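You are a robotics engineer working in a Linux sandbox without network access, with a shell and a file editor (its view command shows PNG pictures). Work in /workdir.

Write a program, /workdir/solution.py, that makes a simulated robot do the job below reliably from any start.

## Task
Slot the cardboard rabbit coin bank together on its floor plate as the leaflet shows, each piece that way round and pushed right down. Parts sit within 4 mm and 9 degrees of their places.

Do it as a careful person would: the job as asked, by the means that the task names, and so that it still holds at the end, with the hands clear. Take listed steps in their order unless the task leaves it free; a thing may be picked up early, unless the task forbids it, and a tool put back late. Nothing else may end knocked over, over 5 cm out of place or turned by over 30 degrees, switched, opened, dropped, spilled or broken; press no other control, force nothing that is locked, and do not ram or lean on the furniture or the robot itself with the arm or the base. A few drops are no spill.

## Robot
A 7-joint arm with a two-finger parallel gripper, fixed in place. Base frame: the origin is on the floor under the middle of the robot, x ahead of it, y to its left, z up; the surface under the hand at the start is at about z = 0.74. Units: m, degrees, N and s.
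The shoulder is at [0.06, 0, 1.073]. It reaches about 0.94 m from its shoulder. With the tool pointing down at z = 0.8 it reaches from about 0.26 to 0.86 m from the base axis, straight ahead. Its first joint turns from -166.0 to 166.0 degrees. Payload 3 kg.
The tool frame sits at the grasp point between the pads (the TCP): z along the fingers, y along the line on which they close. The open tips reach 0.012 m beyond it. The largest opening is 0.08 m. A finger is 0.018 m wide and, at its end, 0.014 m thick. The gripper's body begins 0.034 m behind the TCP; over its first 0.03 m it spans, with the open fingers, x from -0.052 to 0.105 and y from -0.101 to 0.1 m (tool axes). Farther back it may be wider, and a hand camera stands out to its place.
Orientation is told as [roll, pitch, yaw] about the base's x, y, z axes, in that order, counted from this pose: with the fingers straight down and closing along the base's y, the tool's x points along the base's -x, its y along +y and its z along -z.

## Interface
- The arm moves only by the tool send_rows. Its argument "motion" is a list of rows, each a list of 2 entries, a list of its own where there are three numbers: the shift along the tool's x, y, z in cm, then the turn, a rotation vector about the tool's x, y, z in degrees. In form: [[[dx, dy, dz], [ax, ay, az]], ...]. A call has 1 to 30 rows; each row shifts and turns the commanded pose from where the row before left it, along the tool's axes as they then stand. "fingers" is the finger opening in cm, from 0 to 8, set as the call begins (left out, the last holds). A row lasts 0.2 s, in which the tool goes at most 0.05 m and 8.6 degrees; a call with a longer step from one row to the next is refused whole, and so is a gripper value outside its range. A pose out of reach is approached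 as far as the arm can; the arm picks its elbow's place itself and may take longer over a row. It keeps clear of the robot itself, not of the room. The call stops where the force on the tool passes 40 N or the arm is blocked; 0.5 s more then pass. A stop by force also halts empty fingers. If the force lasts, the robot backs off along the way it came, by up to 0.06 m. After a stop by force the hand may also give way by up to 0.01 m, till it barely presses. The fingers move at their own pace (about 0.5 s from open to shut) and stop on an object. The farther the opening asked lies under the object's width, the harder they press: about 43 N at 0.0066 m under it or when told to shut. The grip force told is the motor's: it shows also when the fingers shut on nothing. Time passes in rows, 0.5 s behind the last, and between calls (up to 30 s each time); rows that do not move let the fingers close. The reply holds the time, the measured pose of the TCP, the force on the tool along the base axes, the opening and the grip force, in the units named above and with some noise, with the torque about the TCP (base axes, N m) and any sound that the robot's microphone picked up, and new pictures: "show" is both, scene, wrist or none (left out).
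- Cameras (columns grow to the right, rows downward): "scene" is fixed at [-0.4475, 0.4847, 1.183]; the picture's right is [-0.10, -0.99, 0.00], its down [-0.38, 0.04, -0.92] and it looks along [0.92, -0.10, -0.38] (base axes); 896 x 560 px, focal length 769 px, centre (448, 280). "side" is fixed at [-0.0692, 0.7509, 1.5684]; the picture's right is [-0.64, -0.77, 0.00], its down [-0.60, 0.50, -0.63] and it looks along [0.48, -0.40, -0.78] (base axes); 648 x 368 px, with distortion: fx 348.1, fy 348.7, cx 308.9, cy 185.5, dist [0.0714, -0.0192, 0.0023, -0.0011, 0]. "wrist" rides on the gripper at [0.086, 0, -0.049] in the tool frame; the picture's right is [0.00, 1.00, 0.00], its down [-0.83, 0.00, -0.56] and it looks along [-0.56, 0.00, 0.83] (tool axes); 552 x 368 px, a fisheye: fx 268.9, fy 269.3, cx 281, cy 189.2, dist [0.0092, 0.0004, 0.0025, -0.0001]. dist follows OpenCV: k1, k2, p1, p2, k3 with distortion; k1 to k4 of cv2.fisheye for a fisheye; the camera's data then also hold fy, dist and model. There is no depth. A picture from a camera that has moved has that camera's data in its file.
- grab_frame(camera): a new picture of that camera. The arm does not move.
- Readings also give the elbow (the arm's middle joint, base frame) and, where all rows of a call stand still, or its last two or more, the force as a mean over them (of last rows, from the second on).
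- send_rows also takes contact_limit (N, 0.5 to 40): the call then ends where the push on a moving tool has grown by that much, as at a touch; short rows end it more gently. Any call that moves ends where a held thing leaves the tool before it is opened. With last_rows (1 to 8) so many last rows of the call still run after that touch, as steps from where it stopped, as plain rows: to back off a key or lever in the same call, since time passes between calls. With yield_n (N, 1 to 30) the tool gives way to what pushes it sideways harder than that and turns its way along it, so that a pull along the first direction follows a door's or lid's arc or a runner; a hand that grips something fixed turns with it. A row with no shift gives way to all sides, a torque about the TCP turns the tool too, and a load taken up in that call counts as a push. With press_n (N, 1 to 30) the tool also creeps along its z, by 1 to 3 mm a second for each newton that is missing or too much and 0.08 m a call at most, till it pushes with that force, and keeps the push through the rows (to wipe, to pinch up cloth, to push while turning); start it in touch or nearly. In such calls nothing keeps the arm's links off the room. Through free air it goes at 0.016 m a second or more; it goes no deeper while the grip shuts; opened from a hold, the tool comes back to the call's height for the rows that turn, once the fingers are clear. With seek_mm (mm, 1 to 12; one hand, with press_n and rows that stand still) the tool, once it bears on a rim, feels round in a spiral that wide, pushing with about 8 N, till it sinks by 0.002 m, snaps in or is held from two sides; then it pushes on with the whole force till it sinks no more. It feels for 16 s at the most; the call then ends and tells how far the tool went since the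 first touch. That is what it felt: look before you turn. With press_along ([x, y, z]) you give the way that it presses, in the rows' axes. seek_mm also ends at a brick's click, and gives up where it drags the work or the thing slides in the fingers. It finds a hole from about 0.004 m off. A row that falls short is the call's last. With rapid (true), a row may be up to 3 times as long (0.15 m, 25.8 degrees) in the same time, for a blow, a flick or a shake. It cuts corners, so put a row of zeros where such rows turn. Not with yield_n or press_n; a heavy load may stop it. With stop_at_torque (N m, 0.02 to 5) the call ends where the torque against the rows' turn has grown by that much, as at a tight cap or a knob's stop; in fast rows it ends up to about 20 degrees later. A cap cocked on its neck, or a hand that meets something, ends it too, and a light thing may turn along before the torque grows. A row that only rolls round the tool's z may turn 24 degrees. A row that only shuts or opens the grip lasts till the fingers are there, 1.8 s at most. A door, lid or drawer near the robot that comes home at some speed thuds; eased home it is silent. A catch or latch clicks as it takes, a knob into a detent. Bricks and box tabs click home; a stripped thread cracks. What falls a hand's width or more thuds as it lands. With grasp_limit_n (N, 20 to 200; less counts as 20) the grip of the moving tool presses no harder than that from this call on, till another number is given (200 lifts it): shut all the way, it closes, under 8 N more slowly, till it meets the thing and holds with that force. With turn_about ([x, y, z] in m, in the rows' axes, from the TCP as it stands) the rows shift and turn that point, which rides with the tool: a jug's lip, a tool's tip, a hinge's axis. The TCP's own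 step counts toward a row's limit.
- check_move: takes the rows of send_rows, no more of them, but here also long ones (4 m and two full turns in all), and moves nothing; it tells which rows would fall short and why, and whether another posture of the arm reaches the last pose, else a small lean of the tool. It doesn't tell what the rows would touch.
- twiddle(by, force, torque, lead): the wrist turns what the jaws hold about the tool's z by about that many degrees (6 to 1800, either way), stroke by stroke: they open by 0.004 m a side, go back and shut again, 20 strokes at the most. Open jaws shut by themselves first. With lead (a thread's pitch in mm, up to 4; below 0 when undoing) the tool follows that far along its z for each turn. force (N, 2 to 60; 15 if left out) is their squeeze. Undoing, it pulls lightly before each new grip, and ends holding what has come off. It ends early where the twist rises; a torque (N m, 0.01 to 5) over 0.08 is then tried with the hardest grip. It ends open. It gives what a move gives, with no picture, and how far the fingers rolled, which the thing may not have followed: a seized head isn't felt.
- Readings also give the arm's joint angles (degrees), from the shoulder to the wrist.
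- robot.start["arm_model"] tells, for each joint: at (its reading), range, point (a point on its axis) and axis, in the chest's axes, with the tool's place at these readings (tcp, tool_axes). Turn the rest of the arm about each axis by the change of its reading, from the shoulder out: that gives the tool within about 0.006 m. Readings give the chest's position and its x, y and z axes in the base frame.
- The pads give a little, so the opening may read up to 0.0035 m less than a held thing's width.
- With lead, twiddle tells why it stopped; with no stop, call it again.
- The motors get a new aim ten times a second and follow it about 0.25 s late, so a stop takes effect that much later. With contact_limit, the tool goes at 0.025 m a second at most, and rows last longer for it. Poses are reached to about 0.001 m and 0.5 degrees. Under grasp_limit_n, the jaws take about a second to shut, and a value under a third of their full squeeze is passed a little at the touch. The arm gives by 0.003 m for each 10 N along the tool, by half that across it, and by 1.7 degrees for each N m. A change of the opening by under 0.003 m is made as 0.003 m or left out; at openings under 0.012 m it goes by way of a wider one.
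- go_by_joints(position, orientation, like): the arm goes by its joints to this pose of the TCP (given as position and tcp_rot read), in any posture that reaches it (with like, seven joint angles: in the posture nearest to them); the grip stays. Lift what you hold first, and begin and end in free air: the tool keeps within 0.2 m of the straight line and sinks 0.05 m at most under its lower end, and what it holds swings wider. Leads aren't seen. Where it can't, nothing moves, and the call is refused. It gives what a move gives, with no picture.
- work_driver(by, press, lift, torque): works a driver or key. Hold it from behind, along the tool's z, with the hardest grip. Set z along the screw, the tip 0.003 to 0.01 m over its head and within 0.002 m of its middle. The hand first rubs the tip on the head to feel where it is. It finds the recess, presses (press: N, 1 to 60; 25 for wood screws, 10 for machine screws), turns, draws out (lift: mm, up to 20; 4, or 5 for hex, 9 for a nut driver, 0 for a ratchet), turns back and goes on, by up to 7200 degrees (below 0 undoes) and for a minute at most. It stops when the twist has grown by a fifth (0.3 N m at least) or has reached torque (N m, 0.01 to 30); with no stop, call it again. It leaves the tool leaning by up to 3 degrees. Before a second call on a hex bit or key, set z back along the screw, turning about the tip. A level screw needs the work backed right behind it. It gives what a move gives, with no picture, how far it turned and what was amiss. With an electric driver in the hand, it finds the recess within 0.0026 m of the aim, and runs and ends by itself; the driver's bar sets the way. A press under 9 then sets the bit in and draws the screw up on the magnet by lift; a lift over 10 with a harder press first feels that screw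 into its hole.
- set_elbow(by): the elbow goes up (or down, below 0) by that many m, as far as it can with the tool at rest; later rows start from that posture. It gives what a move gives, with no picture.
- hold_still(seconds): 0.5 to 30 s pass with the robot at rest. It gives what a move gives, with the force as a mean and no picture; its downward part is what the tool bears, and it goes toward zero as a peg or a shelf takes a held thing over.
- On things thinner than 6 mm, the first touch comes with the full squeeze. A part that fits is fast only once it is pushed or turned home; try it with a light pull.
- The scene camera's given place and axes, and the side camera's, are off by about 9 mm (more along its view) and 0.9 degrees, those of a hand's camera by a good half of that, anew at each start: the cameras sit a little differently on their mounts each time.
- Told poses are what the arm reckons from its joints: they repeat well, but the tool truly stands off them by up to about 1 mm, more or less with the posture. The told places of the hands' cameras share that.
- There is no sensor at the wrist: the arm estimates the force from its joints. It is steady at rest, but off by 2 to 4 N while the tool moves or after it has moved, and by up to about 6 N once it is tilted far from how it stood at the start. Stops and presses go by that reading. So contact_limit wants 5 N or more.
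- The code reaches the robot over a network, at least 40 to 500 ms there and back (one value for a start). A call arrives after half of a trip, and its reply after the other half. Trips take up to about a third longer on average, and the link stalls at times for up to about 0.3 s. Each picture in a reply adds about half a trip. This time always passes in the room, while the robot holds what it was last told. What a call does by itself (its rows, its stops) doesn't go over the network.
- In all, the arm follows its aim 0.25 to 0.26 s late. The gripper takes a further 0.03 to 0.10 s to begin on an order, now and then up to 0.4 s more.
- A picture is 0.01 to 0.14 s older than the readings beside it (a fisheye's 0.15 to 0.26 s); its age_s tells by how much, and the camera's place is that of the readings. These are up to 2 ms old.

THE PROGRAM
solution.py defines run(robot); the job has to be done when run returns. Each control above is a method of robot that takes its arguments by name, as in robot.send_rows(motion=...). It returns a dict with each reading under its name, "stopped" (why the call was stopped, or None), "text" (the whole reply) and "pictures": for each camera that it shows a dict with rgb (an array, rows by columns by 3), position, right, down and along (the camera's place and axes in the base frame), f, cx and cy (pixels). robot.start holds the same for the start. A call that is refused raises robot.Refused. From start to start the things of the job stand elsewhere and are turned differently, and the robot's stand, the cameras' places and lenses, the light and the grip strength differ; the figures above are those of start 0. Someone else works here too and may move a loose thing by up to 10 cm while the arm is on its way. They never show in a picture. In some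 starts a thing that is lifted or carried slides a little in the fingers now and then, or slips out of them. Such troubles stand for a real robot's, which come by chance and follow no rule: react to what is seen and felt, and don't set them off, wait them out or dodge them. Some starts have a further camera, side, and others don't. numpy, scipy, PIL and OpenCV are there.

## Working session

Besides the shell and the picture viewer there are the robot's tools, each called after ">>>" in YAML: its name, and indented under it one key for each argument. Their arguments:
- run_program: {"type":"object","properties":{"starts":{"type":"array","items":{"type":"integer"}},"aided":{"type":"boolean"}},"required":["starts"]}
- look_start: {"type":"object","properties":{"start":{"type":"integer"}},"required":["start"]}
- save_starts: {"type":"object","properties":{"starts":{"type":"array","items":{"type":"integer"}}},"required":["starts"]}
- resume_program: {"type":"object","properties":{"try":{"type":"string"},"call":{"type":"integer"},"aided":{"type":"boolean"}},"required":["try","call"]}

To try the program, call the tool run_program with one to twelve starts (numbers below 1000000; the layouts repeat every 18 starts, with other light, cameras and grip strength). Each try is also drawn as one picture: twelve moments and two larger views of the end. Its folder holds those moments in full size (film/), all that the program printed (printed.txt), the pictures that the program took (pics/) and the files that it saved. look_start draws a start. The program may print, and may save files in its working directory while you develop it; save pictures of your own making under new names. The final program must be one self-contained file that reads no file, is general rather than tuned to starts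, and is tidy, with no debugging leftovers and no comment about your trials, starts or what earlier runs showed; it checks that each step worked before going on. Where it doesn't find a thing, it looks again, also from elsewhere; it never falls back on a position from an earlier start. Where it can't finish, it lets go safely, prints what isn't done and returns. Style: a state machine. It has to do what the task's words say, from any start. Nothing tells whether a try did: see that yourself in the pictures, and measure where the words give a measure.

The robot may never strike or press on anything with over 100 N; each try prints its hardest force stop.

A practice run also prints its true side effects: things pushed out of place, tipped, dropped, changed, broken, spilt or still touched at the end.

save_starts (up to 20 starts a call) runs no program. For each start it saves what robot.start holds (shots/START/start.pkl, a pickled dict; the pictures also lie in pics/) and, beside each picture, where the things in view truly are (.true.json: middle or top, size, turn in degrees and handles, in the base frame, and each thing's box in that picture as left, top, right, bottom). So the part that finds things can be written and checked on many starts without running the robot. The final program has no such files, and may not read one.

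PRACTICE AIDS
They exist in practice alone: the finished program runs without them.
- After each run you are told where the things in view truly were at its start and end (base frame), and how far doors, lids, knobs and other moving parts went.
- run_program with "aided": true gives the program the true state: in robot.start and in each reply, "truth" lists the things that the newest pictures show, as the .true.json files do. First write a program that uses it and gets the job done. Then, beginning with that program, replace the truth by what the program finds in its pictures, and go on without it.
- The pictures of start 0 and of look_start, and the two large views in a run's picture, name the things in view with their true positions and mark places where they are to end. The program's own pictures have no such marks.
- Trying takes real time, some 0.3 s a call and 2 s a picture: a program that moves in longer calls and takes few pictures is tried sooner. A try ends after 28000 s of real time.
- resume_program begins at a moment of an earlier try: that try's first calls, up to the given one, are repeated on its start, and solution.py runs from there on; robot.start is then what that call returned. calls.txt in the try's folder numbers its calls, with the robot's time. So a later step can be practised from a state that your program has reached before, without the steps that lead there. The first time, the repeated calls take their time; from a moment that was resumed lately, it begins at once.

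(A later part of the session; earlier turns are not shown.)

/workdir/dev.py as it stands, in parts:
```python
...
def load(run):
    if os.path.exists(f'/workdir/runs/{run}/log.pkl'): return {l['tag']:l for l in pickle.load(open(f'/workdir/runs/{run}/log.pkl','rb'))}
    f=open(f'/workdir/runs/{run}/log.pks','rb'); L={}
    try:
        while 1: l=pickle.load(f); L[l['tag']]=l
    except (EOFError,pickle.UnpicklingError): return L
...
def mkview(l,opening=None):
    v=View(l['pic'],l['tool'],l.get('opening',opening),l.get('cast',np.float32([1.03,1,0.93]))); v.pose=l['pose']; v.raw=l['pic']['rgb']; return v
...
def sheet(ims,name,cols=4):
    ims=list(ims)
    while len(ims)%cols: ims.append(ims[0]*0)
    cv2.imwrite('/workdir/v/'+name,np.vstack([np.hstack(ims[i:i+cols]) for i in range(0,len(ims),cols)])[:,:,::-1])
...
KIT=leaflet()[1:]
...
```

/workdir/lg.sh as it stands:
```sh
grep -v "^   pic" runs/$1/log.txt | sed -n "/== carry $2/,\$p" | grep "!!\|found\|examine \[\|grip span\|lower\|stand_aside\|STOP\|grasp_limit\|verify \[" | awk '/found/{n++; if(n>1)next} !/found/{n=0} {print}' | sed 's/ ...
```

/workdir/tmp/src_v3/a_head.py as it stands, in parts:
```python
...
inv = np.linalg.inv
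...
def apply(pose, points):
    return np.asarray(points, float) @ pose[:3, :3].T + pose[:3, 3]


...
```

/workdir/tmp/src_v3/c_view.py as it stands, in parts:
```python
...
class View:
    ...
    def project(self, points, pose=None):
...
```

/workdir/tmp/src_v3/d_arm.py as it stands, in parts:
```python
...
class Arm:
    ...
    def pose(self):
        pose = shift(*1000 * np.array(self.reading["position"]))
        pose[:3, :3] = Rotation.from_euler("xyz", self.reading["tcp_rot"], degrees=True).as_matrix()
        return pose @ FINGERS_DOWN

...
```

>>> run_program:
  starts: [400,401,402,403,404,405,406,407,408,409,410,411]

```text
start 400: the program ran to its end; ended at 703 s after 223 calls; force stops 1, the hardest at 40 N; side effects: none; picture: runs/023_start400/film.png
truly, at the start (base frame, m): rabbit flank middle [0.447, 0.703, 0.789], turned -45.0 degrees; rabbit flank middle [0.344, 0.805, 0.789], turned -45.0 degrees; rabbit chest middle [0.705, 0.445, 0.804], turned -45.0 degrees; rabbit rump middle [0.804, 0.346, 0.797], turned -45.0 degrees; hind foot middle [0.291, 0.519, 0.763], turned -45.0 degrees; hind foot middle [0.221, 0.59, 0.763], turned -45.0 degrees; rabbit tail middle [0.348, 0.575, 0.771], turned -45.0 degrees; front paw middle [0.518, 0.293, 0.768], turned -45.0 degrees; front paw middle [0.581, 0.229, 0.768], turned -45.0 degrees; rabbit carrot middle [0.256, 0.667, 0.763], turned -45.0 degrees; rabbit muzzle middle [0.394, 0.643, 0.788], turned -45.0 degrees; rabbit face middle [0.305, 0.731, 0.783], turned -45.0 degrees; whisker piece middle [0.666, 0.257, 0.765], turned -45.0 degrees; rabbit ear middle [0.648, 0.388, 0.793], turned -45.0 degrees; rabbit ear middle [0.708, 0.328, 0.793], turned -45.0 degrees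; slotted rabbit back middle [0.578, 0.346, 0.759], turned -45.0 degrees
truly, at the end (base frame, m): rabbit flank middle [0.542, 0.531, 0.788], turned -45.0 degrees; rabbit flank middle [0.503, 0.493, 0.788], turned -45.0 degrees; rabbit chest middle [0.491, 0.544, 0.81], turned -135.0 degrees; rabbit rump middle [0.545, 0.489, 0.803], turned -135.0 degrees; hind foot middle [0.517, 0.59, 0.769], turned -43.0 degrees; hind foot middle [0.444, 0.518, 0.769], turned -45.0 degrees; rabbit tail middle [0.556, 0.478, 0.829], turned -45.0 degrees; front paw middle [0.507, 0.58, 0.802], turned -45.0 degrees; front paw middle [0.455, 0.529, 0.802], turned -45.0 degrees; rabbit carrot middle [0.473, 0.56, 0.812], turned 45.0 degrees; rabbit muzzle middle [0.477, 0.558, 0.849], turned -45.0 degrees; rabbit face middle [0.48, 0.555, 0.87], turned -134.0 degrees; whisker piece middle [0.462, 0.573, 0.853], turned -136.0 degrees; rabbit ear middle [0.495, 0.562, 0.915], turned -43.0 degrees; rabbit ear middle [0.472, 0.539, 0.915], turned -44.0 degrees; slotted rabbit back middle [0.518, 0.517, 0.823], turned 134.0 degrees
The rabbit is put together.
drawn 1.1 probes 0 t 703.2

start 401: the program ran to its end; ended at 768 s after 224 calls; force stops 0; side effects: none; picture: runs/023_start401/film.png
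truly, at the start (base frame, m): rabbit flank middle [0.412, 0.738, 0.789], turned -45.0 degrees; rabbit flank middle [0.309, 0.841, 0.789], turned -45.0 degrees; rabbit chest middle [0.67, 0.48, 0.804], turned -45.0 degrees; rabbit rump middle [0.769, 0.381, 0.797], turned -45.0 degrees; hind foot middle [0.256, 0.554, 0.763], turned -45.0 degrees; hind foot middle [0.185, 0.625, 0.763], turned -45.0 degrees; rabbit tail middle [0.313, 0.611, 0.771], turned -45.0 degrees; front paw middle [0.482, 0.328, 0.768], turned -45.0 degrees; front paw middle [0.546, 0.264, 0.768], turned -45.0 degrees; rabbit carrot middle [0.221, 0.703, 0.763], turned -45.0 degrees; rabbit muzzle middle [0.358, 0.678, 0.788], turned -45.0 degrees; rabbit face middle [0.27, 0.767, 0.783], turned -45.0 degrees; whisker piece middle [0.631, 0.293, 0.765], turned -45.0 degrees; rabbit ear middle [0.613, 0.424, 0.793], turned -45.0 degrees; rabbit ear middle [0.673, 0.364, 0.793], turned -45.0 degrees; slotted rabbit back middle [0.542, 0.381, 0.759], turned -45.0 degrees
truly, at the end (base frame, m): rabbit flank middle [0.506, 0.571, 0.788], turned -44.0 degrees; rabbit flank middle [0.468, 0.532, 0.788], turned -44.0 degrees; rabbit chest middle [0.455, 0.582, 0.81], turned -135.0 degrees; rabbit rump middle [0.51, 0.529, 0.803], turned -135.0 degrees; hind foot middle [0.481, 0.629, 0.769], turned -43.0 degrees; hind foot middle [0.408, 0.555, 0.769], turned -45.0 degrees; rabbit tail middle [0.521, 0.517, 0.83], turned -45.0 degrees; front paw middle [0.471, 0.619, 0.802], turned -44.0 degrees; front paw middle [0.419, 0.566, 0.802], turned -44.0 degrees; rabbit carrot middle [0.437, 0.598, 0.812], turned 45.0 degrees; rabbit muzzle middle [0.441, 0.596, 0.849], turned -44.0 degrees; rabbit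 face middle [0.444, 0.592, 0.87], turned -132.0 degrees; whisker piece middle [0.426, 0.611, 0.853], turned -135.0 degrees; rabbit ear middle [0.457, 0.6, 0.916], turned -41.0 degrees; rabbit ear middle [0.435, 0.576, 0.915], turned -42.0 degrees; slotted rabbit back middle [0.482, 0.555, 0.823], turned 135.0 degrees
The rabbit is put together.
drawn -1.5 probes 1 t 767.9

start 402: the program ran to its end; ended at 709 s after 213 calls; force stops 0; side effects: none; picture: runs/023_start402/film.png
truly, at the start (base frame, m): rabbit flank middle [0.447, 0.632, 0.789], turned -45.0 degrees; rabbit flank middle [0.344, 0.735, 0.789], turned -45.0 degrees; rabbit chest middle [0.705, 0.374, 0.804], turned -45.0 degrees; rabbit rump middle [0.804, 0.275, 0.797], turned -45.0 degrees; hind foot middle [0.291, 0.448, 0.763], turned -45.0 degrees; hind foot middle [0.221, 0.519, 0.763], turned -45.0 degrees; rabbit tail middle [0.348, 0.505, 0.771], turned -45.0 degrees; front paw middle [0.518, 0.222, 0.768], turned -45.0 degrees; front paw middle [0.581, 0.158, 0.768], turned -45.0 degrees; rabbit carrot middle [0.256, 0.597, 0.763], turned -45.0 degrees; rabbit muzzle middle [0.394, 0.572, 0.788], turned -45.0 degrees; rabbit face middle [0.305, 0.66, 0.783], turned -45.0 degrees; whisker piece middle [0.666, 0.187, 0.765], turned -45.0 degrees; rabbit ear middle [0.648, 0.318, 0.793], turned -45.0 degrees; rabbit ear middle [0.708, 0.257, 0.793], turned -45.0 degrees; slotted rabbit back middle [0.578, 0.275, 0.759], turned -45.0 degrees
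truly, at the end (base frame, m): rabbit flank middle [0.542, 0.462, 0.788], turned -45.0 degrees; rabbit flank middle [0.504, 0.424, 0.788], turned -45.0 degrees; rabbit chest middle [0.492, 0.475, 0.81], turned -135.0 degrees; rabbit rump middle [0.545, 0.42, 0.803], turned -135.0 degrees; hind foot middle [0.517, 0.522, 0.769], turned -44.0 degrees; hind foot middle [0.444, 0.449, 0.769], turned -45.0 degrees; rabbit tail middle [0.557, 0.409, 0.83], turned -45.0 degrees; front paw middle [0.507, 0.512, 0.802], turned -45.0 degrees; front paw middle [0.455, 0.459, 0.802], turned -45.0 degrees; rabbit carrot middle [0.474, 0.491, 0.812], turned 45.0 degrees; rabbit muzzle middle [0.479, 0.489, 0.849], turned -48.0 degrees; rabbit face middle [0.482, 0.486, 0.87], turned -135.0 degrees; whisker piece middle [0.465, 0.505, 0.854], turned -138.0 degrees; rabbit ear middle [0.496, 0.493, 0.916], turned -44.0 degrees; rabbit ear middle [0.473, 0.47, 0.915], turned -46.0 degrees; slotted rabbit back middle [0.518, 0.447, 0.823], turned 135.0 degrees
The rabbit is put together.
drawn 0.0 probes 0 t 709.2

start 403: the program ran to its end; ended at 667 s after 210 calls; force stops 0; side effects: none; picture: runs/023_start403/film.png
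truly, at the start (base frame, m): rabbit flank middle [0.447, 0.632, 0.789], turned -45.0 degrees; rabbit flank middle [0.344, 0.735, 0.789], turned -45.0 degrees; rabbit chest middle [0.705, 0.374, 0.804], turned -45.0 degrees; rabbit rump middle [0.804, 0.275, 0.797], turned -45.0 degrees; hind foot middle [0.291, 0.448, 0.763], turned -45.0 degrees; hind foot middle [0.221, 0.519, 0.763], turned -45.0 degrees; rabbit tail middle [0.348, 0.505, 0.771], turned -45.0 degrees; front paw middle [0.518, 0.222, 0.768], turned -45.0 degrees; front paw middle [0.581, 0.158, 0.768], turned -45.0 degrees; rabbit carrot middle [0.256, 0.597, 0.763], turned -45.0 degrees; rabbit muzzle middle [0.394, 0.572, 0.788], turned -45.0 degrees; rabbit face middle [0.305, 0.66, 0.783], turned -45.0 degrees; whisker piece middle [0.666, 0.187, 0.765], turned -45.0 degrees; rabbit ear middle [0.648, 0.318, 0.793], turned -45.0 degrees; rabbit ear middle [0.708, 0.258, 0.793], turned -45.0 degrees; slotted rabbit back middle [0.578, 0.275, 0.759], turned -45.0 degrees
truly, at the end (base frame, m): rabbit flank middle [0.542, 0.462, 0.788], turned -45.0 degrees; rabbit flank middle [0.504, 0.424, 0.788], turned -45.0 degrees; rabbit chest middle [0.492, 0.474, 0.81], turned -135.0 degrees; rabbit rump middle [0.546, 0.42, 0.803], turned -135.0 degrees; hind foot middle [0.518, 0.522, 0.769], turned -45.0 degrees; hind foot middle [0.445, 0.449, 0.769], turned -48.0 degrees; rabbit tail middle [0.558, 0.409, 0.829], turned -45.0 degrees; front paw middle [0.508, 0.511, 0.802], turned -45.0 degrees; front paw middle [0.455, 0.458, 0.802], turned -45.0 degrees; rabbit carrot middle [0.474, 0.49, 0.812], turned 45.0 degrees; rabbit muzzle middle [0.479, 0.488, 0.849], turned -47.0 degrees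; rabbit face middle [0.482, 0.485, 0.87], turned -136.0 degrees; whisker piece middle [0.465, 0.504, 0.854], turned -138.0 degrees; rabbit ear middle [0.496, 0.491, 0.916], turned -46.0 degrees; rabbit ear middle [0.473, 0.469, 0.915], turned -45.0 degrees; slotted rabbit back middle [0.519, 0.447, 0.823], turned 135.0 degrees
The rabbit is put together.
drawn 0.0 probes 0 t 667.0

start 404: the program ran to its end; ended at 705 s after 210 calls; force stops 0; side effects: none; picture: runs/023_start404/film.png
truly, at the start (base frame, m): rabbit flank middle [0.412, 0.667, 0.789], turned -45.0 degrees; rabbit flank middle [0.309, 0.77, 0.789], turned -45.0 degrees; rabbit chest middle [0.67, 0.409, 0.804], turned -45.0 degrees; rabbit rump middle [0.769, 0.31, 0.797], turned -45.0 degrees; hind foot middle [0.256, 0.484, 0.763], turned -45.0 degrees; hind foot middle [0.185, 0.554, 0.763], turned -45.0 degrees; rabbit tail middle [0.313, 0.54, 0.771], turned -45.0 degrees; front paw middle [0.482, 0.257, 0.768], turned -45.0 degrees; front paw middle [0.546, 0.194, 0.768], turned -45.0 degrees; rabbit carrot middle [0.221, 0.632, 0.763], turned -45.0 degrees; rabbit muzzle middle [0.358, 0.608, 0.788], turned -45.0 degrees; rabbit face middle [0.27, 0.696, 0.783], turned -45.0 degrees; whisker piece middle [0.631, 0.222, 0.765], turned -45.0 degrees; rabbit ear middle [0.613, 0.353, 0.793], turned -45.0 degrees; rabbit ear middle [0.673, 0.293, 0.793], turned -45.0 degrees; slotted rabbit back middle [0.542, 0.31, 0.759], turned -45.0 degrees
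truly, at the end (base frame, m): rabbit flank middle [0.506, 0.497, 0.788], turned -45.0 degrees; rabbit flank middle [0.468, 0.459, 0.788], turned -45.0 degrees; rabbit chest middle [0.456, 0.509, 0.81], turned -135.0 degrees; rabbit rump middle [0.51, 0.456, 0.803], turned -135.0 degrees; hind foot middle [0.481, 0.557, 0.769], turned -44.0 degrees; hind foot middle [0.408, 0.483, 0.769], turned -44.0 degrees; rabbit tail middle [0.521, 0.444, 0.829], turned -45.0 degrees; front paw middle [0.471, 0.546, 0.802], turned -45.0 degrees; front paw middle [0.419, 0.494, 0.802], turned -45.0 degrees; rabbit carrot middle [0.438, 0.526, 0.812], turned 45.0 degrees; rabbit muzzle middle [0.442, 0.524, 0.849], turned -46.0 degrees; rabbit face middle [0.445, 0.52, 0.87], turned -133.0 degrees; whisker piece middle [0.428, 0.539, 0.854], turned -136.0 degrees; rabbit ear middle [0.46, 0.528, 0.915], turned -43.0 degrees; rabbit ear middle [0.438, 0.505, 0.915], turned -45.0 degrees; slotted rabbit back middle [0.483, 0.482, 0.823], turned 135.0 degrees
The rabbit is put together.
drawn 0.0 probes 0 t 705.3

start 405: the program ran to its end; ended at 727 s after 215 calls; force stops 0; side effects: none; picture: runs/023_start405/film.png
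truly, at the start (base frame, m): rabbit flank middle [0.447, 0.632, 0.789], turned -45.0 degrees; rabbit flank middle [0.344, 0.735, 0.789], turned -45.0 degrees; rabbit chest middle [0.705, 0.374, 0.804], turned -45.0 degrees; rabbit rump middle [0.804, 0.275, 0.797], turned -45.0 degrees; hind foot middle [0.291, 0.448, 0.763], turned -45.0 degrees; hind foot middle [0.221, 0.519, 0.763], turned -45.0 degrees; rabbit tail middle [0.348, 0.505, 0.771], turned -45.0 degrees; front paw middle [0.518, 0.222, 0.768], turned -45.0 degrees; front paw middle [0.581, 0.158, 0.768], turned -45.0 degrees; rabbit carrot middle [0.256, 0.597, 0.763], turned -45.0 degrees; rabbit muzzle middle [0.394, 0.572, 0.788], turned -45.0 degrees; rabbit face middle [0.305, 0.66, 0.783], turned -45.0 degrees; whisker piece middle [0.666, 0.187, 0.765], turned -45.0 degrees; rabbit ear middle [0.648, 0.318, 0.793], turned -45.0 degrees; rabbit ear middle [0.708, 0.257, 0.793], turned -45.0 degrees; slotted rabbit back middle [0.578, 0.275, 0.759], turned -45.0 degrees
truly, at the end (base frame, m): rabbit flank middle [0.542, 0.463, 0.788], turned -45.0 degrees; rabbit flank middle [0.504, 0.424, 0.788], turned -45.0 degrees; rabbit chest middle [0.492, 0.475, 0.81], turned -135.0 degrees; rabbit rump middle [0.546, 0.421, 0.803], turned -135.0 degrees; hind foot middle [0.518, 0.522, 0.769], turned -45.0 degrees; hind foot middle [0.445, 0.449, 0.769], turned -45.0 degrees; rabbit tail middle [0.557, 0.409, 0.829], turned -45.0 degrees; front paw middle [0.507, 0.511, 0.802], turned -45.0 degrees; front paw middle [0.455, 0.459, 0.802], turned -45.0 degrees; rabbit carrot middle [0.474, 0.491, 0.812], turned 45.0 degrees; rabbit muzzle middle [0.479, 0.489, 0.849], turned -47.0 degrees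; rabbit face middle [0.481, 0.485, 0.87], turned -135.0 degrees; whisker piece middle [0.464, 0.505, 0.854], turned -136.0 degrees; rabbit ear middle [0.496, 0.493, 0.916], turned -41.0 degrees; rabbit ear middle [0.474, 0.47, 0.915], turned -45.0 degrees; slotted rabbit back middle [0.519, 0.448, 0.823], turned 135.0 degrees
The rabbit is put together.
drawn 0.0 probes 0 t 726.5

start 406: the program ran to its end; ended at 1281 s after 339 calls; force stops 1, the hardest at 40 N; side effects: none; picture: runs/023_start406/film.png
truly, at the start (base frame, m): rabbit flank middle [0.376, 0.632, 0.789], turned -45.0 degrees; rabbit flank middle [0.274, 0.735, 0.789], turned -45.0 degrees; rabbit chest middle [0.634, 0.374, 0.804], turned -45.0 degrees; rabbit rump middle [0.733, 0.275, 0.797], turned -45.0 degrees; hind foot middle [0.221, 0.448, 0.763], turned -45.0 degrees; hind foot middle [0.15, 0.519, 0.763], turned -45.0 degrees; rabbit tail middle [0.277, 0.505, 0.771], turned -45.0 degrees; front paw middle [0.447, 0.222, 0.768], turned -45.0 degrees; front paw middle [0.511, 0.158, 0.768], turned -45.0 degrees; rabbit carrot middle [0.185, 0.597, 0.763], turned -45.0 degrees; rabbit muzzle middle [0.323, 0.572, 0.788], turned -45.0 degrees; rabbit face middle [0.235, 0.66, 0.783], turned -45.0 degrees; whisker piece middle [0.595, 0.187, 0.765], turned -45.0 degrees; rabbit ear middle [0.578, 0.318, 0.793], turned -45.0 degrees; rabbit ear middle [0.638, 0.258, 0.793], turned -45.0 degrees; slotted rabbit back middle [0.507, 0.275, 0.759], turned -45.0 degrees
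truly, at the end (base frame, m): rabbit flank middle [0.471, 0.463, 0.788], turned -45.0 degrees; rabbit flank middle [0.433, 0.425, 0.788], turned -45.0 degrees; rabbit chest middle [0.421, 0.475, 0.81], turned -135.0 degrees; rabbit rump middle [0.475, 0.421, 0.803], turned -135.0 degrees; hind foot middle [0.446, 0.522, 0.769], turned -45.0 degrees; hind foot middle [0.373, 0.449, 0.769], turned -45.0 degrees; rabbit tail middle [0.486, 0.41, 0.829], turned -45.0 degrees; front paw middle [0.436, 0.512, 0.802], turned -45.0 degrees; front paw middle [0.384, 0.46, 0.802], turned -45.0 degrees; rabbit carrot middle [0.402, 0.492, 0.812], turned 45.0 degrees; rabbit muzzle middle [0.407, 0.489, 0.849], turned -44.0 degrees; rabbit face middle [0.41, 0.486, 0.87], turned -136.0 degrees; whisker piece middle [0.477, 0.36, 0.772], turned 91.0 degrees; rabbit ear middle [0.578, 0.318, 0.793], turned -45.0 degrees; rabbit ear middle [0.638, 0.258, 0.793], turned -45.0 degrees; slotted rabbit back middle [0.447, 0.448, 0.823], turned 135.0 degrees
verify, face: not seen in its place
carry, whiskers: stopped in row 17: the held thing left the tool; the command
plan, whiskers: no grip fits
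plan, whiskers: no grip fits
plan, whiskers: no grip fits
plan, whiskers: no grip fits
plan, whiskers: no grip fits
plan, whiskers: no grip fits
plan, whiskers: no grip fits
plan, whiskers: no grip fits
Not done: whiskers, far ear, near ear
drawn 0.0 probes 6 t 1281.3

start 407: the program ran to its end; ended at 836 s after 230 calls; force stops 0; side effects: none; picture: runs/023_start407/film.png
truly, at the start (base frame, m): rabbit flank middle [0.412, 0.738, 0.789], turned -45.0 degrees; rabbit flank middle [0.309, 0.841, 0.789], turned -45.0 degrees; rabbit chest middle [0.67, 0.48, 0.804], turned -45.0 degrees; rabbit rump middle [0.769, 0.381, 0.797], turned -45.0 degrees; hind foot middle [0.256, 0.554, 0.763], turned -45.0 degrees; hind foot middle [0.185, 0.625, 0.763], turned -45.0 degrees; rabbit tail middle [0.313, 0.611, 0.771], turned -45.0 degrees; front paw middle [0.482, 0.328, 0.768], turned -45.0 degrees; front paw middle [0.546, 0.264, 0.768], turned -45.0 degrees; rabbit carrot middle [0.221, 0.703, 0.763], turned -45.0 degrees; rabbit muzzle middle [0.358, 0.678, 0.788], turned -45.0 degrees; rabbit face middle [0.27, 0.767, 0.783], turned -45.0 degrees; whisker piece middle [0.631, 0.293, 0.765], turned -45.0 degrees; rabbit ear middle [0.613, 0.424, 0.793], turned -45.0 degrees; rabbit ear middle [0.673, 0.364, 0.793], turned -45.0 degrees; slotted rabbit back middle [0.542, 0.381, 0.759], turned -45.0 degrees
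truly, at the end (base frame, m): rabbit flank middle [0.476, 0.538, 0.788], turned -45.0 degrees; rabbit flank middle [0.438, 0.5, 0.788], turned -45.0 degrees; rabbit chest middle [0.427, 0.551, 0.81], turned -135.0 degrees; rabbit rump middle [0.48, 0.497, 0.803], turned -135.0 degrees; hind foot middle [0.453, 0.599, 0.769], turned -46.0 degrees; hind foot middle [0.379, 0.526, 0.769], turned -46.0 degrees; rabbit tail middle [0.492, 0.485, 0.83], turned -45.0 degrees; front paw middle [0.398, 0.59, 0.757], turned -65.0 degrees; front paw middle [0.516, 0.234, 0.768], turned -45.0 degrees; rabbit carrot middle [0.191, 0.673, 0.763], turned -45.0 degrees; rabbit muzzle middle [0.329, 0.648, 0.788], turned -46.0 degrees; rabbit face middle [0.241, 0.737, 0.783], turned -45.0 degrees; whisker piece middle [0.6, 0.262, 0.765], turned -45.0 degrees; rabbit ear middle [0.583, 0.393, 0.793], turned -45.0 degrees; rabbit ear middle [0.643, 0.333, 0.793], turned -45.0 degrees; slotted rabbit back middle [0.453, 0.523, 0.823], turned 135.0 degrees
verify, far paw: not seen in its place
plan, far paw: no grip fits
grasp, far paw: not in the fingers
grasp, far paw: not in the fingers
plan, far paw: no grip fits
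plan, far paw: no grip fits
plan, far paw: no grip fits
plan, far paw: no grip fits
grasp, far paw: not in the fingers
Not done: far paw, near paw, carrot, muzzle, face, whiskers, far ear, near ear
drawn 42.5 probes 6 t 836.0

start 408: the program ran to its end; ended at 966 s after 272 calls; force stops 0; side effects: none; picture: runs/023_start408/film.png
truly, at the start (base frame, m): rabbit flank middle [0.412, 0.597, 0.789], turned -45.0 degrees; rabbit flank middle [0.309, 0.699, 0.789], turned -45.0 degrees; rabbit chest middle [0.67, 0.339, 0.804], turned -45.0 degrees; rabbit rump middle [0.769, 0.24, 0.797], turned -45.0 degrees; hind foot middle [0.256, 0.413, 0.763], turned -45.0 degrees; hind foot middle [0.185, 0.484, 0.763], turned -45.0 degrees; rabbit tail middle [0.313, 0.469, 0.771], turned -45.0 degrees; front paw middle [0.482, 0.187, 0.768], turned -45.0 degrees; front paw middle [0.546, 0.123, 0.768], turned -45.0 degrees; rabbit carrot middle [0.221, 0.561, 0.763], turned -45.0 degrees; rabbit muzzle middle [0.358, 0.537, 0.788], turned -45.0 degrees; rabbit face middle [0.27, 0.625, 0.783], turned -45.0 degrees; whisker piece middle [0.631, 0.151, 0.765], turned -45.0 degrees; rabbit ear middle [0.613, 0.282, 0.793], turned -45.0 degrees; rabbit ear middle [0.673, 0.222, 0.793], turned -45.0 degrees; slotted rabbit back middle [0.542, 0.24, 0.759], turned -45.0 degrees
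truly, at the end (base frame, m): rabbit flank middle [0.506, 0.428, 0.788], turned -45.0 degrees; rabbit flank middle [0.468, 0.389, 0.788], turned -45.0 degrees; rabbit chest middle [0.455, 0.439, 0.81], turned -134.0 degrees; rabbit rump middle [0.51, 0.386, 0.803], turned -135.0 degrees; hind foot middle [0.481, 0.487, 0.769], turned -45.0 degrees; hind foot middle [0.408, 0.413, 0.769], turned -45.0 degrees; rabbit tail middle [0.521, 0.374, 0.829], turned -45.0 degrees; front paw middle [0.471, 0.477, 0.802], turned -44.0 degrees; front paw middle [0.419, 0.424, 0.802], turned -44.0 degrees; rabbit carrot middle [0.437, 0.456, 0.812], turned 46.0 degrees; rabbit muzzle middle [0.441, 0.452, 0.85], turned -41.0 degrees; rabbit face middle [0.444, 0.449, 0.871], turned -133.0 degrees; whisker piece middle [0.512, 0.379, 0.853], turned -108.0 degrees; rabbit ear middle [0.613, 0.282, 0.793], turned -45.0 degrees; rabbit ear middle [0.673, 0.222, 0.793], turned -45.0 degrees; slotted rabbit back middle [0.483, 0.413, 0.823], turned 135.0 degrees
verify, whiskers: not seen in its place
Not done: whiskers, far ear, near ear
drawn 0.0 probes 10 t 966.4

start 409: the program ran to its end; ended at 792 s after 222 calls; force stops 0; side effects: none; picture: runs/023_start409/film.png
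truly, at the start (base frame, m): rabbit flank middle [0.376, 0.632, 0.789], turned -45.0 degrees; rabbit flank middle [0.274, 0.735, 0.789], turned -45.0 degrees; rabbit chest middle [0.634, 0.374, 0.804], turned -45.0 degrees; rabbit rump middle [0.733, 0.275, 0.797], turned -45.0 degrees; hind foot middle [0.221, 0.448, 0.763], turned -45.0 degrees; hind foot middle [0.15, 0.519, 0.763], turned -45.0 degrees; rabbit tail middle [0.277, 0.505, 0.771], turned -45.0 degrees; front paw middle [0.447, 0.222, 0.768], turned -45.0 degrees; front paw middle [0.511, 0.158, 0.768], turned -45.0 degrees; rabbit carrot middle [0.185, 0.597, 0.763], turned -45.0 degrees; rabbit muzzle middle [0.323, 0.572, 0.788], turned -45.0 degrees; rabbit face middle [0.235, 0.66, 0.783], turned -45.0 degrees; whisker piece middle [0.595, 0.187, 0.765], turned -45.0 degrees; rabbit ear middle [0.578, 0.318, 0.793], turned -45.0 degrees; rabbit ear middle [0.638, 0.258, 0.793], turned -45.0 degrees; slotted rabbit back middle [0.507, 0.275, 0.759], turned -45.0 degrees
truly, at the end (base frame, m): rabbit flank middle [0.47, 0.462, 0.788], turned -45.0 degrees; rabbit flank middle [0.431, 0.423, 0.788], turned -45.0 degrees; rabbit chest middle [0.42, 0.474, 0.81], turned -135.0 degrees; rabbit rump middle [0.473, 0.42, 0.803], turned -135.0 degrees; hind foot middle [0.446, 0.521, 0.769], turned -45.0 degrees; hind foot middle [0.372, 0.448, 0.769], turned -45.0 degrees; rabbit tail middle [0.485, 0.409, 0.829], turned -45.0 degrees; front paw middle [0.435, 0.511, 0.802], turned -45.0 degrees; front paw middle [0.383, 0.459, 0.802], turned -45.0 degrees; rabbit carrot middle [0.401, 0.49, 0.812], turned 45.0 degrees; rabbit muzzle middle [0.406, 0.489, 0.849], turned -48.0 degrees; rabbit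 face middle [0.409, 0.485, 0.87], turned -135.0 degrees; whisker piece middle [0.392, 0.504, 0.854], turned -138.0 degrees; rabbit ear middle [0.423, 0.492, 0.916], turned -43.0 degrees; rabbit ear middle [0.4, 0.469, 0.915], turned -45.0 degrees; slotted rabbit back middle [0.447, 0.447, 0.823], turned 135.0 degrees
The rabbit is put together.
drawn 0.0 probes 5 t 792.0

start 410: the program ran to its end; ended at 1219 s after 313 calls; force stops 0; side effects: none; picture: runs/023_start410/film.png
truly, at the start (base frame, m): rabbit flank middle [0.447, 0.632, 0.789], turned -45.0 degrees; rabbit flank middle [0.344, 0.735, 0.789], turned -45.0 degrees; rabbit chest middle [0.705, 0.374, 0.804], turned -45.0 degrees; rabbit rump middle [0.804, 0.275, 0.797], turned -45.0 degrees; hind foot middle [0.291, 0.448, 0.763], turned -45.0 degrees; hind foot middle [0.221, 0.519, 0.763], turned -45.0 degrees; rabbit tail middle [0.348, 0.505, 0.771], turned -45.0 degrees; front paw middle [0.518, 0.222, 0.768], turned -45.0 degrees; front paw middle [0.581, 0.158, 0.768], turned -45.0 degrees; rabbit carrot middle [0.256, 0.597, 0.763], turned -45.0 degrees; rabbit muzzle middle [0.394, 0.572, 0.788], turned -45.0 degrees; rabbit face middle [0.305, 0.66, 0.783], turned -45.0 degrees; whisker piece middle [0.666, 0.187, 0.765], turned -45.0 degrees; rabbit ear middle [0.648, 0.318, 0.793], turned -45.0 degrees; rabbit ear middle [0.708, 0.258, 0.793], turned -45.0 degrees; slotted rabbit back middle [0.578, 0.275, 0.759], turned -45.0 degrees
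truly, at the end (base frame, m): rabbit flank middle [0.541, 0.463, 0.788], turned -45.0 degrees; rabbit flank middle [0.503, 0.425, 0.788], turned -45.0 degrees; rabbit chest middle [0.491, 0.475, 0.81], turned -135.0 degrees; rabbit rump middle [0.545, 0.421, 0.803], turned -135.0 degrees; hind foot middle [0.517, 0.522, 0.769], turned -45.0 degrees; hind foot middle [0.443, 0.449, 0.769], turned -46.0 degrees; rabbit tail middle [0.556, 0.409, 0.829], turned -45.0 degrees; front paw middle [0.507, 0.512, 0.802], turned -45.0 degrees; front paw middle [0.454, 0.46, 0.802], turned -45.0 degrees; rabbit carrot middle [0.473, 0.491, 0.812], turned 45.0 degrees; rabbit muzzle middle [0.478, 0.489, 0.849], turned -48.0 degrees; rabbit face middle [0.481, 0.486, 0.87], turned -134.0 degrees; whisker piece middle [0.464, 0.505, 0.854], turned -138.0 degrees; rabbit ear middle [0.495, 0.494, 0.916], turned -40.0 degrees; rabbit ear middle [0.472, 0.47, 0.915], turned -44.0 degrees; slotted rabbit back middle [0.518, 0.448, 0.823], turned 135.0 degrees
verify, near ear: not seen in its place
verify, near ear: not seen in its place
verify, near ear: not seen in its place
verify, near ear: not seen in its place
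verify, near ear: not seen in its place
verify, near ear: not seen in its place
verify, near ear: not seen in its place
verify, near ear: not seen in its place
verify, near ear: not seen in its place
Not done: near ear
drawn 0.0 probes 0 t 1219.1

start 411: the program ran to its end; ended at 703 s after 218 calls; force stops 0; side effects: none; picture: runs/023_start411/film.png
truly, at the start (base frame, m): rabbit flank middle [0.482, 0.667, 0.789], turned -45.0 degrees; rabbit flank middle [0.38, 0.77, 0.789], turned -45.0 degrees; rabbit chest middle [0.74, 0.409, 0.804], turned -45.0 degrees; rabbit rump middle [0.839, 0.31, 0.797], turned -45.0 degrees; hind foot middle [0.327, 0.484, 0.763], turned -45.0 degrees; hind foot middle [0.256, 0.554, 0.763], turned -45.0 degrees; rabbit tail middle [0.383, 0.54, 0.771], turned -45.0 degrees; front paw middle [0.553, 0.257, 0.768], turned -45.0 degrees; front paw middle [0.617, 0.194, 0.768], turned -45.0 degrees; rabbit carrot middle [0.291, 0.632, 0.763], turned -45.0 degrees; rabbit muzzle middle [0.429, 0.608, 0.788], turned -45.0 degrees; rabbit face middle [0.341, 0.696, 0.783], turned -45.0 degrees; whisker piece middle [0.701, 0.222, 0.765], turned -45.0 degrees; rabbit ear middle [0.684, 0.353, 0.793], turned -45.0 degrees; rabbit ear middle [0.744, 0.293, 0.793], turned -45.0 degrees; slotted rabbit back middle [0.613, 0.31, 0.759], turned -45.0 degrees
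truly, at the end (base frame, m): rabbit flank middle [0.575, 0.501, 0.788], turned -44.0 degrees; rabbit flank middle [0.538, 0.462, 0.788], turned -44.0 degrees; rabbit chest middle [0.525, 0.512, 0.81], turned -134.0 degrees; rabbit rump middle [0.58, 0.459, 0.803], turned -134.0 degrees; hind foot middle [0.55, 0.56, 0.769], turned -43.0 degrees; hind foot middle [0.478, 0.485, 0.769], turned -44.0 degrees; rabbit tail middle [0.591, 0.447, 0.829], turned -44.0 degrees; front paw middle [0.54, 0.549, 0.802], turned -44.0 degrees; front paw middle [0.488, 0.496, 0.802], turned -44.0 degrees; rabbit carrot middle [0.506, 0.528, 0.812], turned 46.0 degrees; rabbit muzzle middle [0.51, 0.526, 0.849], turned -44.0 degrees; rabbit face middle [0.513, 0.523, 0.87], turned -133.0 degrees; whisker piece middle [0.495, 0.541, 0.853], turned -135.0 degrees; rabbit ear middle [0.528, 0.531, 0.915], turned -42.0 degrees; rabbit ear middle [0.506, 0.508, 0.915], turned -45.0 degrees; slotted rabbit back middle [0.552, 0.485, 0.823], turned 136.0 degrees
The rabbit is put together.
drawn -1.6 probes 0 t 702.7
```

```bash
cd /workdir && f(){ grep -v "^   pic" runs/$1/log.txt | sed -n "/== inspect $2/,\$p" | sed 's/ j \[[^]]*\]//; s/; the commanded.*//; s/the force on the tool changed by as much as was asked/contact/' | cut -c1-170 | head -$3; }; echo 406; f 023_start406 face 45; echo 407; f 023_start407 "far paw" 55
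```

```text
406
== inspect face
   call 10 {'show': 'wrist', 'fingers': 1.55} t 572.8 F [-0.4, 2.3, -0.2] w 0.0154 0.0  
   inspect [ 0.2 -0.1 -0.   0.1 -0.   0. ] 0.78
== plan face
== grasp face
   grip span 4.0 tool [-317.1   -0.1   48.3    0.1   -0.2    0.1] aside None
   call 17 {'show': 'wrist', 'fingers': 1.55} t 577.5 F [-0.4, 1.8, 0.3] w 0.0154 0.0  
   call 9 {'contact_limit': 10} t 580.3 F [0.5, 1.7, -0.7] w 0.0154 0.1  
   call 1 {'fingers': 0, 'grasp_limit_n': 200} t 581.5 F [0.5, 1.8, -0.6] w 0.0035 43.3  
== carry face
   call 25 {'show': 'wrist'} t 587.4 F [0.0, 0.6, 0.7] w 0.0038 42.9  
== insert face
   call 30 {'contact_limit': 8} t 593.7 F [0.1, 0.4, 1.3] w 0.0038 43.7 STOP stopped in row 26: contact
   lower [ -1.   -0.  -36.1  -0.1   0.2   0.3] 36.1
   call 2 {} t 594.9 F [-1.1, 0.7, -1.3] w 0.0038 43.1  
   call 21 {'contact_limit': 8} t 596.7 F [-0.4, 0.4, 1.3] w 0.0038 43.0 STOP stopped in row 5: contact
   lower [  0.1   0.2 -36.1   0.2  -0.2  -0.2] 36.09
   call 2 {} t 597.9 F [-0.9, -0.4, -0.3] w 0.0038 42.8  
   call 21 {'contact_limit': 8} t 599.7 F [0.0, 0.5, 2.3] w 0.0038 43.0 STOP stopped in row 5: contact
   lower [  0.2  -0.7 -35.8  -0.1   0.2   0.3] 35.8
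   call 2 {} t 600.9 F [-0.6, -0.2, -1.3] w 0.0038 42.6  
   call 21 {'contact_limit': 8} t 602.7 F [-0.5, 0.0, 1.5] w 0.0038 43.1 STOP stopped in row 5: contact
   lower [  0.3  -0.5 -36.1   0.2  -0.1  -0.2] 36.09
   call 2 {} t 603.9 F [-1.5, 0.4, -0.6] w 0.0038 42.6  
   call 21 {'contact_limit': 8} t 605.8 F [-1.1, 0.6, 1.7] w 0.0038 43.0 STOP stopped in row 5: contact
   lower [ -0.2   0.9 -36.3  -0.4  -0.1  -0.2] 36.33
   call 2 {} t 607.0 F [-0.3, 1.5, -1.3] w 0.0038 43.1  
   call 21 {'contact_limit': 8} t 608.9 F [-0.5, 2.2, 1.4] w 0.0038 42.6 STOP stopped in row 5: contact
   lower [ -0.3   0.4 -36.2   0.2  -0.1   0.3] 36.18
   call 2 {} t 610.0 F [0.0, 1.2, -0.9] w 0.0038 43.0  
   call 21 {'contact_limit': 8} t 612.0 F [-0.6, 0.9, 1.3] w 0.0038 42.8 STOP stopped in row 6: contact
   lower [ -0.2  -1.  -35.6  -0.1   0.3  -0.1] 35.61
== release face
   call 1 {} t 613.0 F [-0.1, 0.8, 1.5] w 0.0038 42.8  
   call 1 {'fingers': 0.85} t 614.3 F [0.2, 0.7, 0.1] w 0.0095 0.1  
   call 6 {} t 616.3 F [-0.3, 1.9, -1.6] w 0.0095 0.1  
== verify face
   call 16 {'show': 'wrist'} t 620.6 F [-1.1, 1.3, -1.2] w 0.0095 0.1  
   call 7 {'show': 'wrist'} t 623.0 F [-0.6, 0.9, 0.0] w 0.0095 0.1  
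   verify [ 0.1 -0.7 -0.7  2.2  0.6  5.5] 0.08
   verify [ 0.1 -1.   3.6  1.2 -0.2 -2.7] 0.06
   verify [-0.1 -0.9  7.5  0.9 -0.2  1.2] 0.05
== recover face
   call 1 {'fingers': 1.5} t 624.5 F [-0.5, 0.8, 0.0] w 0.0154 0.1  
   call 5 {} t 626.3 F [0.0, 0.5, -1.0] w 0.0154 0.1  
407
== inspect far paw
   call 11 {'show': 'wrist', 'fingers': 1.55} t 380.5 F [0.9, 0.2, 2.4] w 0.0154 0.0  
   inspect [ 0.1  0.  -0.   0.   0.1 -0. ] 0.83
== plan far paw
== grasp far paw
   grip span 4.0 tool [ 146.1 -159.6   27.6    0.1   -0.5    0. ] aside None
   call 17 {'show': 'wrist', 'fingers': 1.55} t 385.0 F [0.2, -0.2, 1.1] w 0.0154 0.0  
   call 7 {'contact_limit': 10} t 387.1 F [0.4, -0.3, 2.3] w 0.0154 0.1  
   call 1 {'fingers': 0, 'grasp_limit_n': 200} t 388.1 F [0.7, -0.1, 2.5] w 0.0038 35.4  
== carry far paw
   call 19 {'show': 'wrist'} t 392.5 F [1.2, 0.4, 0.1] w 0.0035 35.2  
== insert far paw
   call 30 {'contact_limit': 8} t 397.9 F [-0.4, 1.1, 1.9] w 0.0035 35.5 STOP stopped in row 24: contact
   lower [ -1.1  -0.5 -26.4  -0.   -0.2  -0. ] 26.38
   call 2 {} t 398.9 F [-0.5, 1.6, 1.4] w 0.0035 34.5  
   call 16 {'contact_limit': 8} t 400.7 F [-2.0, 2.7, 3.7] w 0.0035 35.2 STOP stopped in row 6: contact
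   lower [ -1.1  -0.1 -25.5   0.4   0.1  -0. ] 25.48
   call 2 {} t 401.7 F [-1.2, 3.4, 2.2] w 0.0035 35.4  
   call 16 {'contact_limit': 8} t 403.6 F [-0.6, 0.6, 1.8] w 0.0035 35.3 STOP stopped in row 6: contact
   lower [ -1.5  -0.8 -25.3   0.1  -0.2  -0.1] 25.28
   call 2 {} t 404.6 F [-2.9, 2.0, 0.4] w 0.0035 34.8  
   call 16 {'contact_limit': 8} t 406.2 F [-0.5, 1.6, 3.3] w 0.0035 35.0 STOP stopped in row 5: contact
   lower [ -1.9  -0.4 -25.8   0.1  -0.3  -0.2] 25.78
   call 2 {} t 407.2 F [-0.7, 0.7, 2.5] w 0.0035 35.1  
   call 16 {'contact_limit': 8} t 409.0 F [-2.5, 2.2, 3.3] w 0.0035 34.4 STOP stopped in row 6: contact
   lower [ -0.4  -0.1 -24.6   0.3   0.3   0.2] 24.58
   call 2 {} t 410.0 F [-3.8, 2.4, 1.9] w 0.0035 34.9  
   call 16 {'contact_limit': 8} t 411.9 F [-2.4, 2.0, 4.0] w 0.0035 35.6 STOP stopped in row 6: contact
   lower [ -1.3  -0.9 -24.7  -0.1  -0.1   0.1] 24.68
   call 2 {} t 412.9 F [0.7, 2.5, 2.1] w 0.0035 34.7  
   call 16 {'contact_limit': 8} t 414.8 F [-2.2, 1.2, 2.4] w 0.0035 35.3 STOP stopped in row 6: contact
   lower [ -2.8  -0.2 -23.    0.1   0.   -0.1] 22.98
== release far paw
   call 1 {} t 415.6 F [-5.6, 4.9, 5.2] w 0.0035 34.9  
   call 1 {'fingers': 0.85} t 417.4 F [0.4, 1.0, 0.7] w 0.009 0.2  
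   call 6 {} t 419.2 F [1.2, 0.3, -1.4] w 0.009 0.1  
== verify far paw
   call 17 {'show': 'wrist'} t 423.4 F [-0.3, -0.3, 0.6] w 0.009 0.1  
   call 7 {'show': 'wrist'} t 425.6 F [1.1, -1.1, -0.5] w 0.009 0.0  
   verify [-0.   0.1  0.1 -0.   0.  -0.8] 0.03
   verify [-0.  -0.1  3.9 -0.1 -0.2  2.9] 0.04
   verify [-0.1 -0.1  7.9 -0.1 -0.3  2.9] 0.02
== recover far paw
   call 1 {'fingers': 1.5} t 426.8 F [1.2, -1.1, -0.3] w 0.015 0.0  
   call 5 {} t 428.4 F [0.1, -1.0, -1.0] w 0.015 0.1  
   call 8 {'show': 'wrist'} t 430.6 F [0.9, 1.2, 2.2] w 0.015 0.1  
== miss far paw
== search far paw
   call 15 {'show': 'wrist', 'fingers': 8} t 435.1 F [-0.4, -0.7, 2.5] w 0.0797 0.0  
   call 11 {'show': 'wrist', 'fingers': 8} t 438.0 F [1.8, 0.8, -0.6] w 0.0797 0.0  
   call 11 {'show': 'wrist', 'fingers': 8} t 440.8 F [1.0, -0.7, 1.4] w 0.0797 0.1  
   call 11 {'show': 'wrist', 'fingers': 8} t 443.7 F [0.3, -0.6, 0.4] w 0.0797 0.0  
   found 1.25 share 0.80 [-95.4  17.3  10.1] n [-31.   0.  95.]
   found 0.87 share 0.33 [-100.8   14.5   17.9] n [ 67.  48. -56.]
   found 0.84 share 0.41 [-99.1  17.2  16.2] n [-65. -23.  72.]
```

```bash
cd /workdir && f(){ grep -v "^   pic" runs/$1/log.txt | sed -n "/== inspect $2/,\$p" | sed 's/ j \[[^]]*\]//; s/; the commanded.*//; s/the force on the tool changed by as much as was asked/contact/' | cut -c1-170 | head -$3; }; echo 408; f 023_start408 whiskers 55; echo 410; grep "verify \[" runs/023_start410/log.txt | tail -33 | head -12; echo 400; grep -B3 "passed its limit" runs/023_start400/log.txt runs/023_start406/log.txt | cut -c1-330
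```

```text
408
== inspect whiskers
   call 14 {'show': 'wrist', 'fingers': 6.95} t 605.0 F [-1.1, 1.0, -0.1] w 0.0694 0.0  
   inspect [-0.3 -0.3 -0.1  0.  -0.2  0. ] 0.67
== plan whiskers
== grasp whiskers
   grip span 58 tool [290.1 -79.5  29.9   0.    0.1 -90. ] aside None
   call 9 {'show': 'wrist', 'fingers': 6.95} t 607.8 F [-1.7, 1.2, 2.5] w 0.0694 0.1  
   call 5 {'contact_limit': 10} t 609.6 F [-0.3, 0.6, 1.7] w 0.0694 0.0  
   call 1 {'fingers': 0, 'grasp_limit_n': 20} t 610.9 F [-0.3, 0.6, 1.7] w 0.0567 17.7  
== carry whiskers
   call 25 {'show': 'wrist'} t 616.5 F [-1.4, 2.3, 1.7] w 0.0561 18.3  
== insert whiskers
   call 30 {'contact_limit': 8} t 623.3 F [-1.3, 1.6, 3.0] w 0.0561 18.2  
   call 5 {'contact_limit': 8} t 624.9 F [-1.9, 0.2, 4.8] w 0.0561 17.9  
   lower [ 0.1  0.1  1.8  0.1 -0.   0.2] -1.77
== release whiskers
   call 1 {} t 625.8 F [-0.8, 1.7, 1.7] w 0.0561 17.9  
   call 1 {'fingers': 6.6} t 626.9 F [-0.7, 1.7, 1.6] w 0.066 0.0  
   call 6 {} t 628.7 F [0.3, 2.2, 1.2] w 0.066 0.0  
== verify whiskers
   call 9 {'show': 'wrist'} t 631.5 F [-2.4, 1.0, 0.7] w 0.066 0.1  
   call 30 {} t 638.3 F [-2.9, 1.6, 1.9] w 0.066 0.0  
   call 10 {'show': 'wrist'} t 641.0 F [-2.0, 2.5, 1.3] w 0.066 0.1  
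   verify [-0.4 -1.1 -1.1  0.4 -0.6  3.8] 0.23
   verify [-0.5 -0.8  3.2  1.7 -0.3 -0.1] 0.17
   verify [-0.5 -1.1  7.   0.9 -0.4  1.8] 0.08
== recover whiskers
   call 5 {} t 642.8 F [-2.5, 0.9, 1.1] w 0.066 0.1  
   call 1 {} t 643.7 F [-2.5, 1.0, 1.3] w 0.066 0.0  
   joints
   call 30 {} t 652.8 F [-1.0, 2.4, 2.3] w 0.066 0.0  
   call 2 {'show': 'wrist'} t 653.9 F [-1.1, 2.3, 2.4] w 0.066 0.0  
== miss whiskers
== search whiskers
   call 15 {'show': 'wrist', 'fingers': 8} t 658.5 F [-1.1, 2.0, 2.3] w 0.08 0.1  
   call 11 {'show': 'wrist', 'fingers': 8} t 661.5 F [-1.5, 1.5, -0.7] w 0.08 0.1  
   call 11 {'show': 'wrist', 'fingers': 8} t 664.5 F [-2.1, -0.2, 1.0] w 0.08 0.0  
   call 11 {'show': 'wrist', 'fingers': 8} t 667.5 F [-1.0, 0.9, 1.0] w 0.08 0.1  
   call 11 {'show': 'wrist', 'fingers': 8} t 670.5 F [-2.3, -0.8, 1.9] w 0.08 0.1  
== search whiskers
   call 30 {'fingers': 8} t 685.8 F [-1.6, 2.2, -0.8] w 0.08 0.0  
   call 5 {'show': 'wrist', 'fingers': 8} t 687.4 F [-1.9, 1.7, 1.4] w 0.08 0.0  
   call 11 {'show': 'wrist', 'fingers': 8} t 690.4 F [-0.4, -0.3, 1.1] w 0.08 0.0  
   call 12 {'show': 'wrist', 'fingers': 8} t 693.6 F [-1.5, 0.6, 2.1] w 0.08 0.0  
   call 11 {'show': 'wrist', 'fingers': 8} t 696.6 F [-3.1, 2.0, 2.6] w 0.08 0.1  
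== search whiskers
   call 28 {'show': 'wrist', 'fingers': 8} t 709.9 F [-1.9, 1.0, 4.1] w 0.08 0.0  
   call 12 {'show': 'wrist', 'fingers': 8} t 713.1 F [-0.6, 3.2, 1.5] w 0.08 0.1  
   call 12 {'show': 'wrist', 'fingers': 8} t 716.3 F [-1.6, 0.4, 1.9] w 0.08 0.1  
   call 11 {'show': 'wrist', 'fingers': 8} t 719.3 F [-1.3, 1.9, 2.3] w 0.08 0.1  
   call 19 {'show': 'wrist', 'fingers': 8} t 723.9 F [-1.4, 0.4, 1.3] w 0.08 0.0  
== search whiskers
   call 30 {'fingers': 8} t 740.0 F [-1.1, 3.3, 1.1] w 0.08 0.0  
   call 13 {'show': 'wrist', 'fingers': 8} t 743.3 F [-0.8, 1.3, 2.6] w 0.08 0.0  
   call 12 {'show': 'wrist', 'fingers': 8} t 746.5 F [-0.6, 2.2, 1.9] w 0.08 0.0  
410
   verify [-0.3 -1.5 -1.7  1.7  0.1 -0.8] 0.47
   verify [-0.5 -1.2  2.8  1.9  0.  -1.1] 0.19
   verify [-0.5 -1.5  6.5  1.5 -0.1 -2.1] 0.18
   verify [ 0.  -0.3 -0.4 -1.8  0.   0.9] 0.74
   verify [-0.1 -0.5  3.1 -0.6 -0.   0.7] 0.5
   verify [-0.3 -0.7  7.4  1.1 -0.4  2.1] 0.37
   verify [-3.  -0.6 -0.6  0.8 -1.6 -4.3] 0.06
   verify [-3.5 -0.4  3.5 -0.3 -2.6 -0.5] 0.04
   verify [-3.5 -0.3  7.4 -0.2 -1.8  0.8] 0.03
   verify [-3.1 -0.6 -0.6  1.3 -1.2 -5.2] 0.06
   verify [-3.5 -0.4  3.5  0.  -2.2 -0.1] 0.04
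   verify [-3.5 -0.4  7.4  0.  -1.8  0.7] 0.03
400
runs/023_start400/log.txt-   call 17 {'show': 'wrist', 'fingers': 1.55} t 358.2 F [-0.5, 1.5, 0.8] w 0.0157 0.0 j [73.2, 38.7, 10.3, 104.7, -31.4, 58.0, -30.3]  
runs/023_start400/log.txt-   pic 7 grasp0
runs/023_start400/log.txt-   call 4 {'contact_limit': 10} t 359.8 F [-0.2, 0.1, 0.5] w 0.0157 0.1 j [72.9, 40.2, 9.7, 105.3, -32.5, 55.8, -29.7]  
runs/023_start400/log.txt:   call 1 {'fingers': 0, 'grasp_limit_n': 200} t 360.6 F [-0.2, 2.0, 3.2] w 0.0038 2.0 j [72.9, 39.9, 9.8, 105.6, -32.7, 55.7, -30.0] STOP stopped in row 1: the force on the tool passed its limit at 40 N (the readings are from after the stop); the commanded pose is now the measured one 
--
runs/023_start406/log.txt-   call 22 {'show': 'wrist', 'fingers': 1.55} t 300.8 F [-0.1, -0.7, -0.4] w 0.015 0.0 j [65.7, 26.3, -4.8, 126.9, 63.2, 34.8, 50.7]  
runs/023_start406/log.txt-   pic 5 grasp0
runs/023_start406/log.txt-   call 5 {'contact_limit': 10} t 302.8 F [0.3, -0.9, 1.4] w 0.015 0.1 j [65.7, 29.4, -3.3, 125.3, 65.6, 32.8, 49.2]  
runs/023_start406/log.txt:   call 1 {'fingers': 0, 'grasp_limit_n': 200} t 303.9 F [0.6, -0.6, -0.7] w 0.0046 0.1 j [65.8, 29.4, -3.1, 125.5, 65.9, 32.5, 48.9] STOP stopped in row 1: the force on the tool passed its limit at 40 N (the readings are from after the stop); the commanded pose is now the measured one 
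```

```bash
cd /workdir && cat > t_hand.py <<'E'
from dev import *
import sys
ims=[]
for run,i in eval(sys.argv[1]):
    L=load(run); k=KIT[i].kind
    for tag in ('%d carry0'%i,):
        l=L[tag]; v=mkview(l); tool=v.pose@inv(l['E'])@inv(inv(l['tool'])@v.told)
        P=tool@l['hold']; im=(255*(v.raw/255.)**0.7).astype(np.uint8); im=cv2.resize(im,None,fx=1.3,fy=1.3,interpolation=cv2.INTER_CUBIC)
        for s in (-2,2):
            for q in v.project(apply(P,k.rim+(0,s,0))): cv2.circle(im,tuple(np.int32((q+.5)*1.3)),1,(255,0,0),-1)
        cv2.putText(im,run+' '+KIT[i].name,(5,18),0,0.55,(255,255,0),1); ims.append(im)
sheet(ims,'hand.png',2)
E
python t_hand.py "[('023_start406',12),('023_start407',8),('023_start408',13),('023_start405',13)]"
```

```text
(no output)
```

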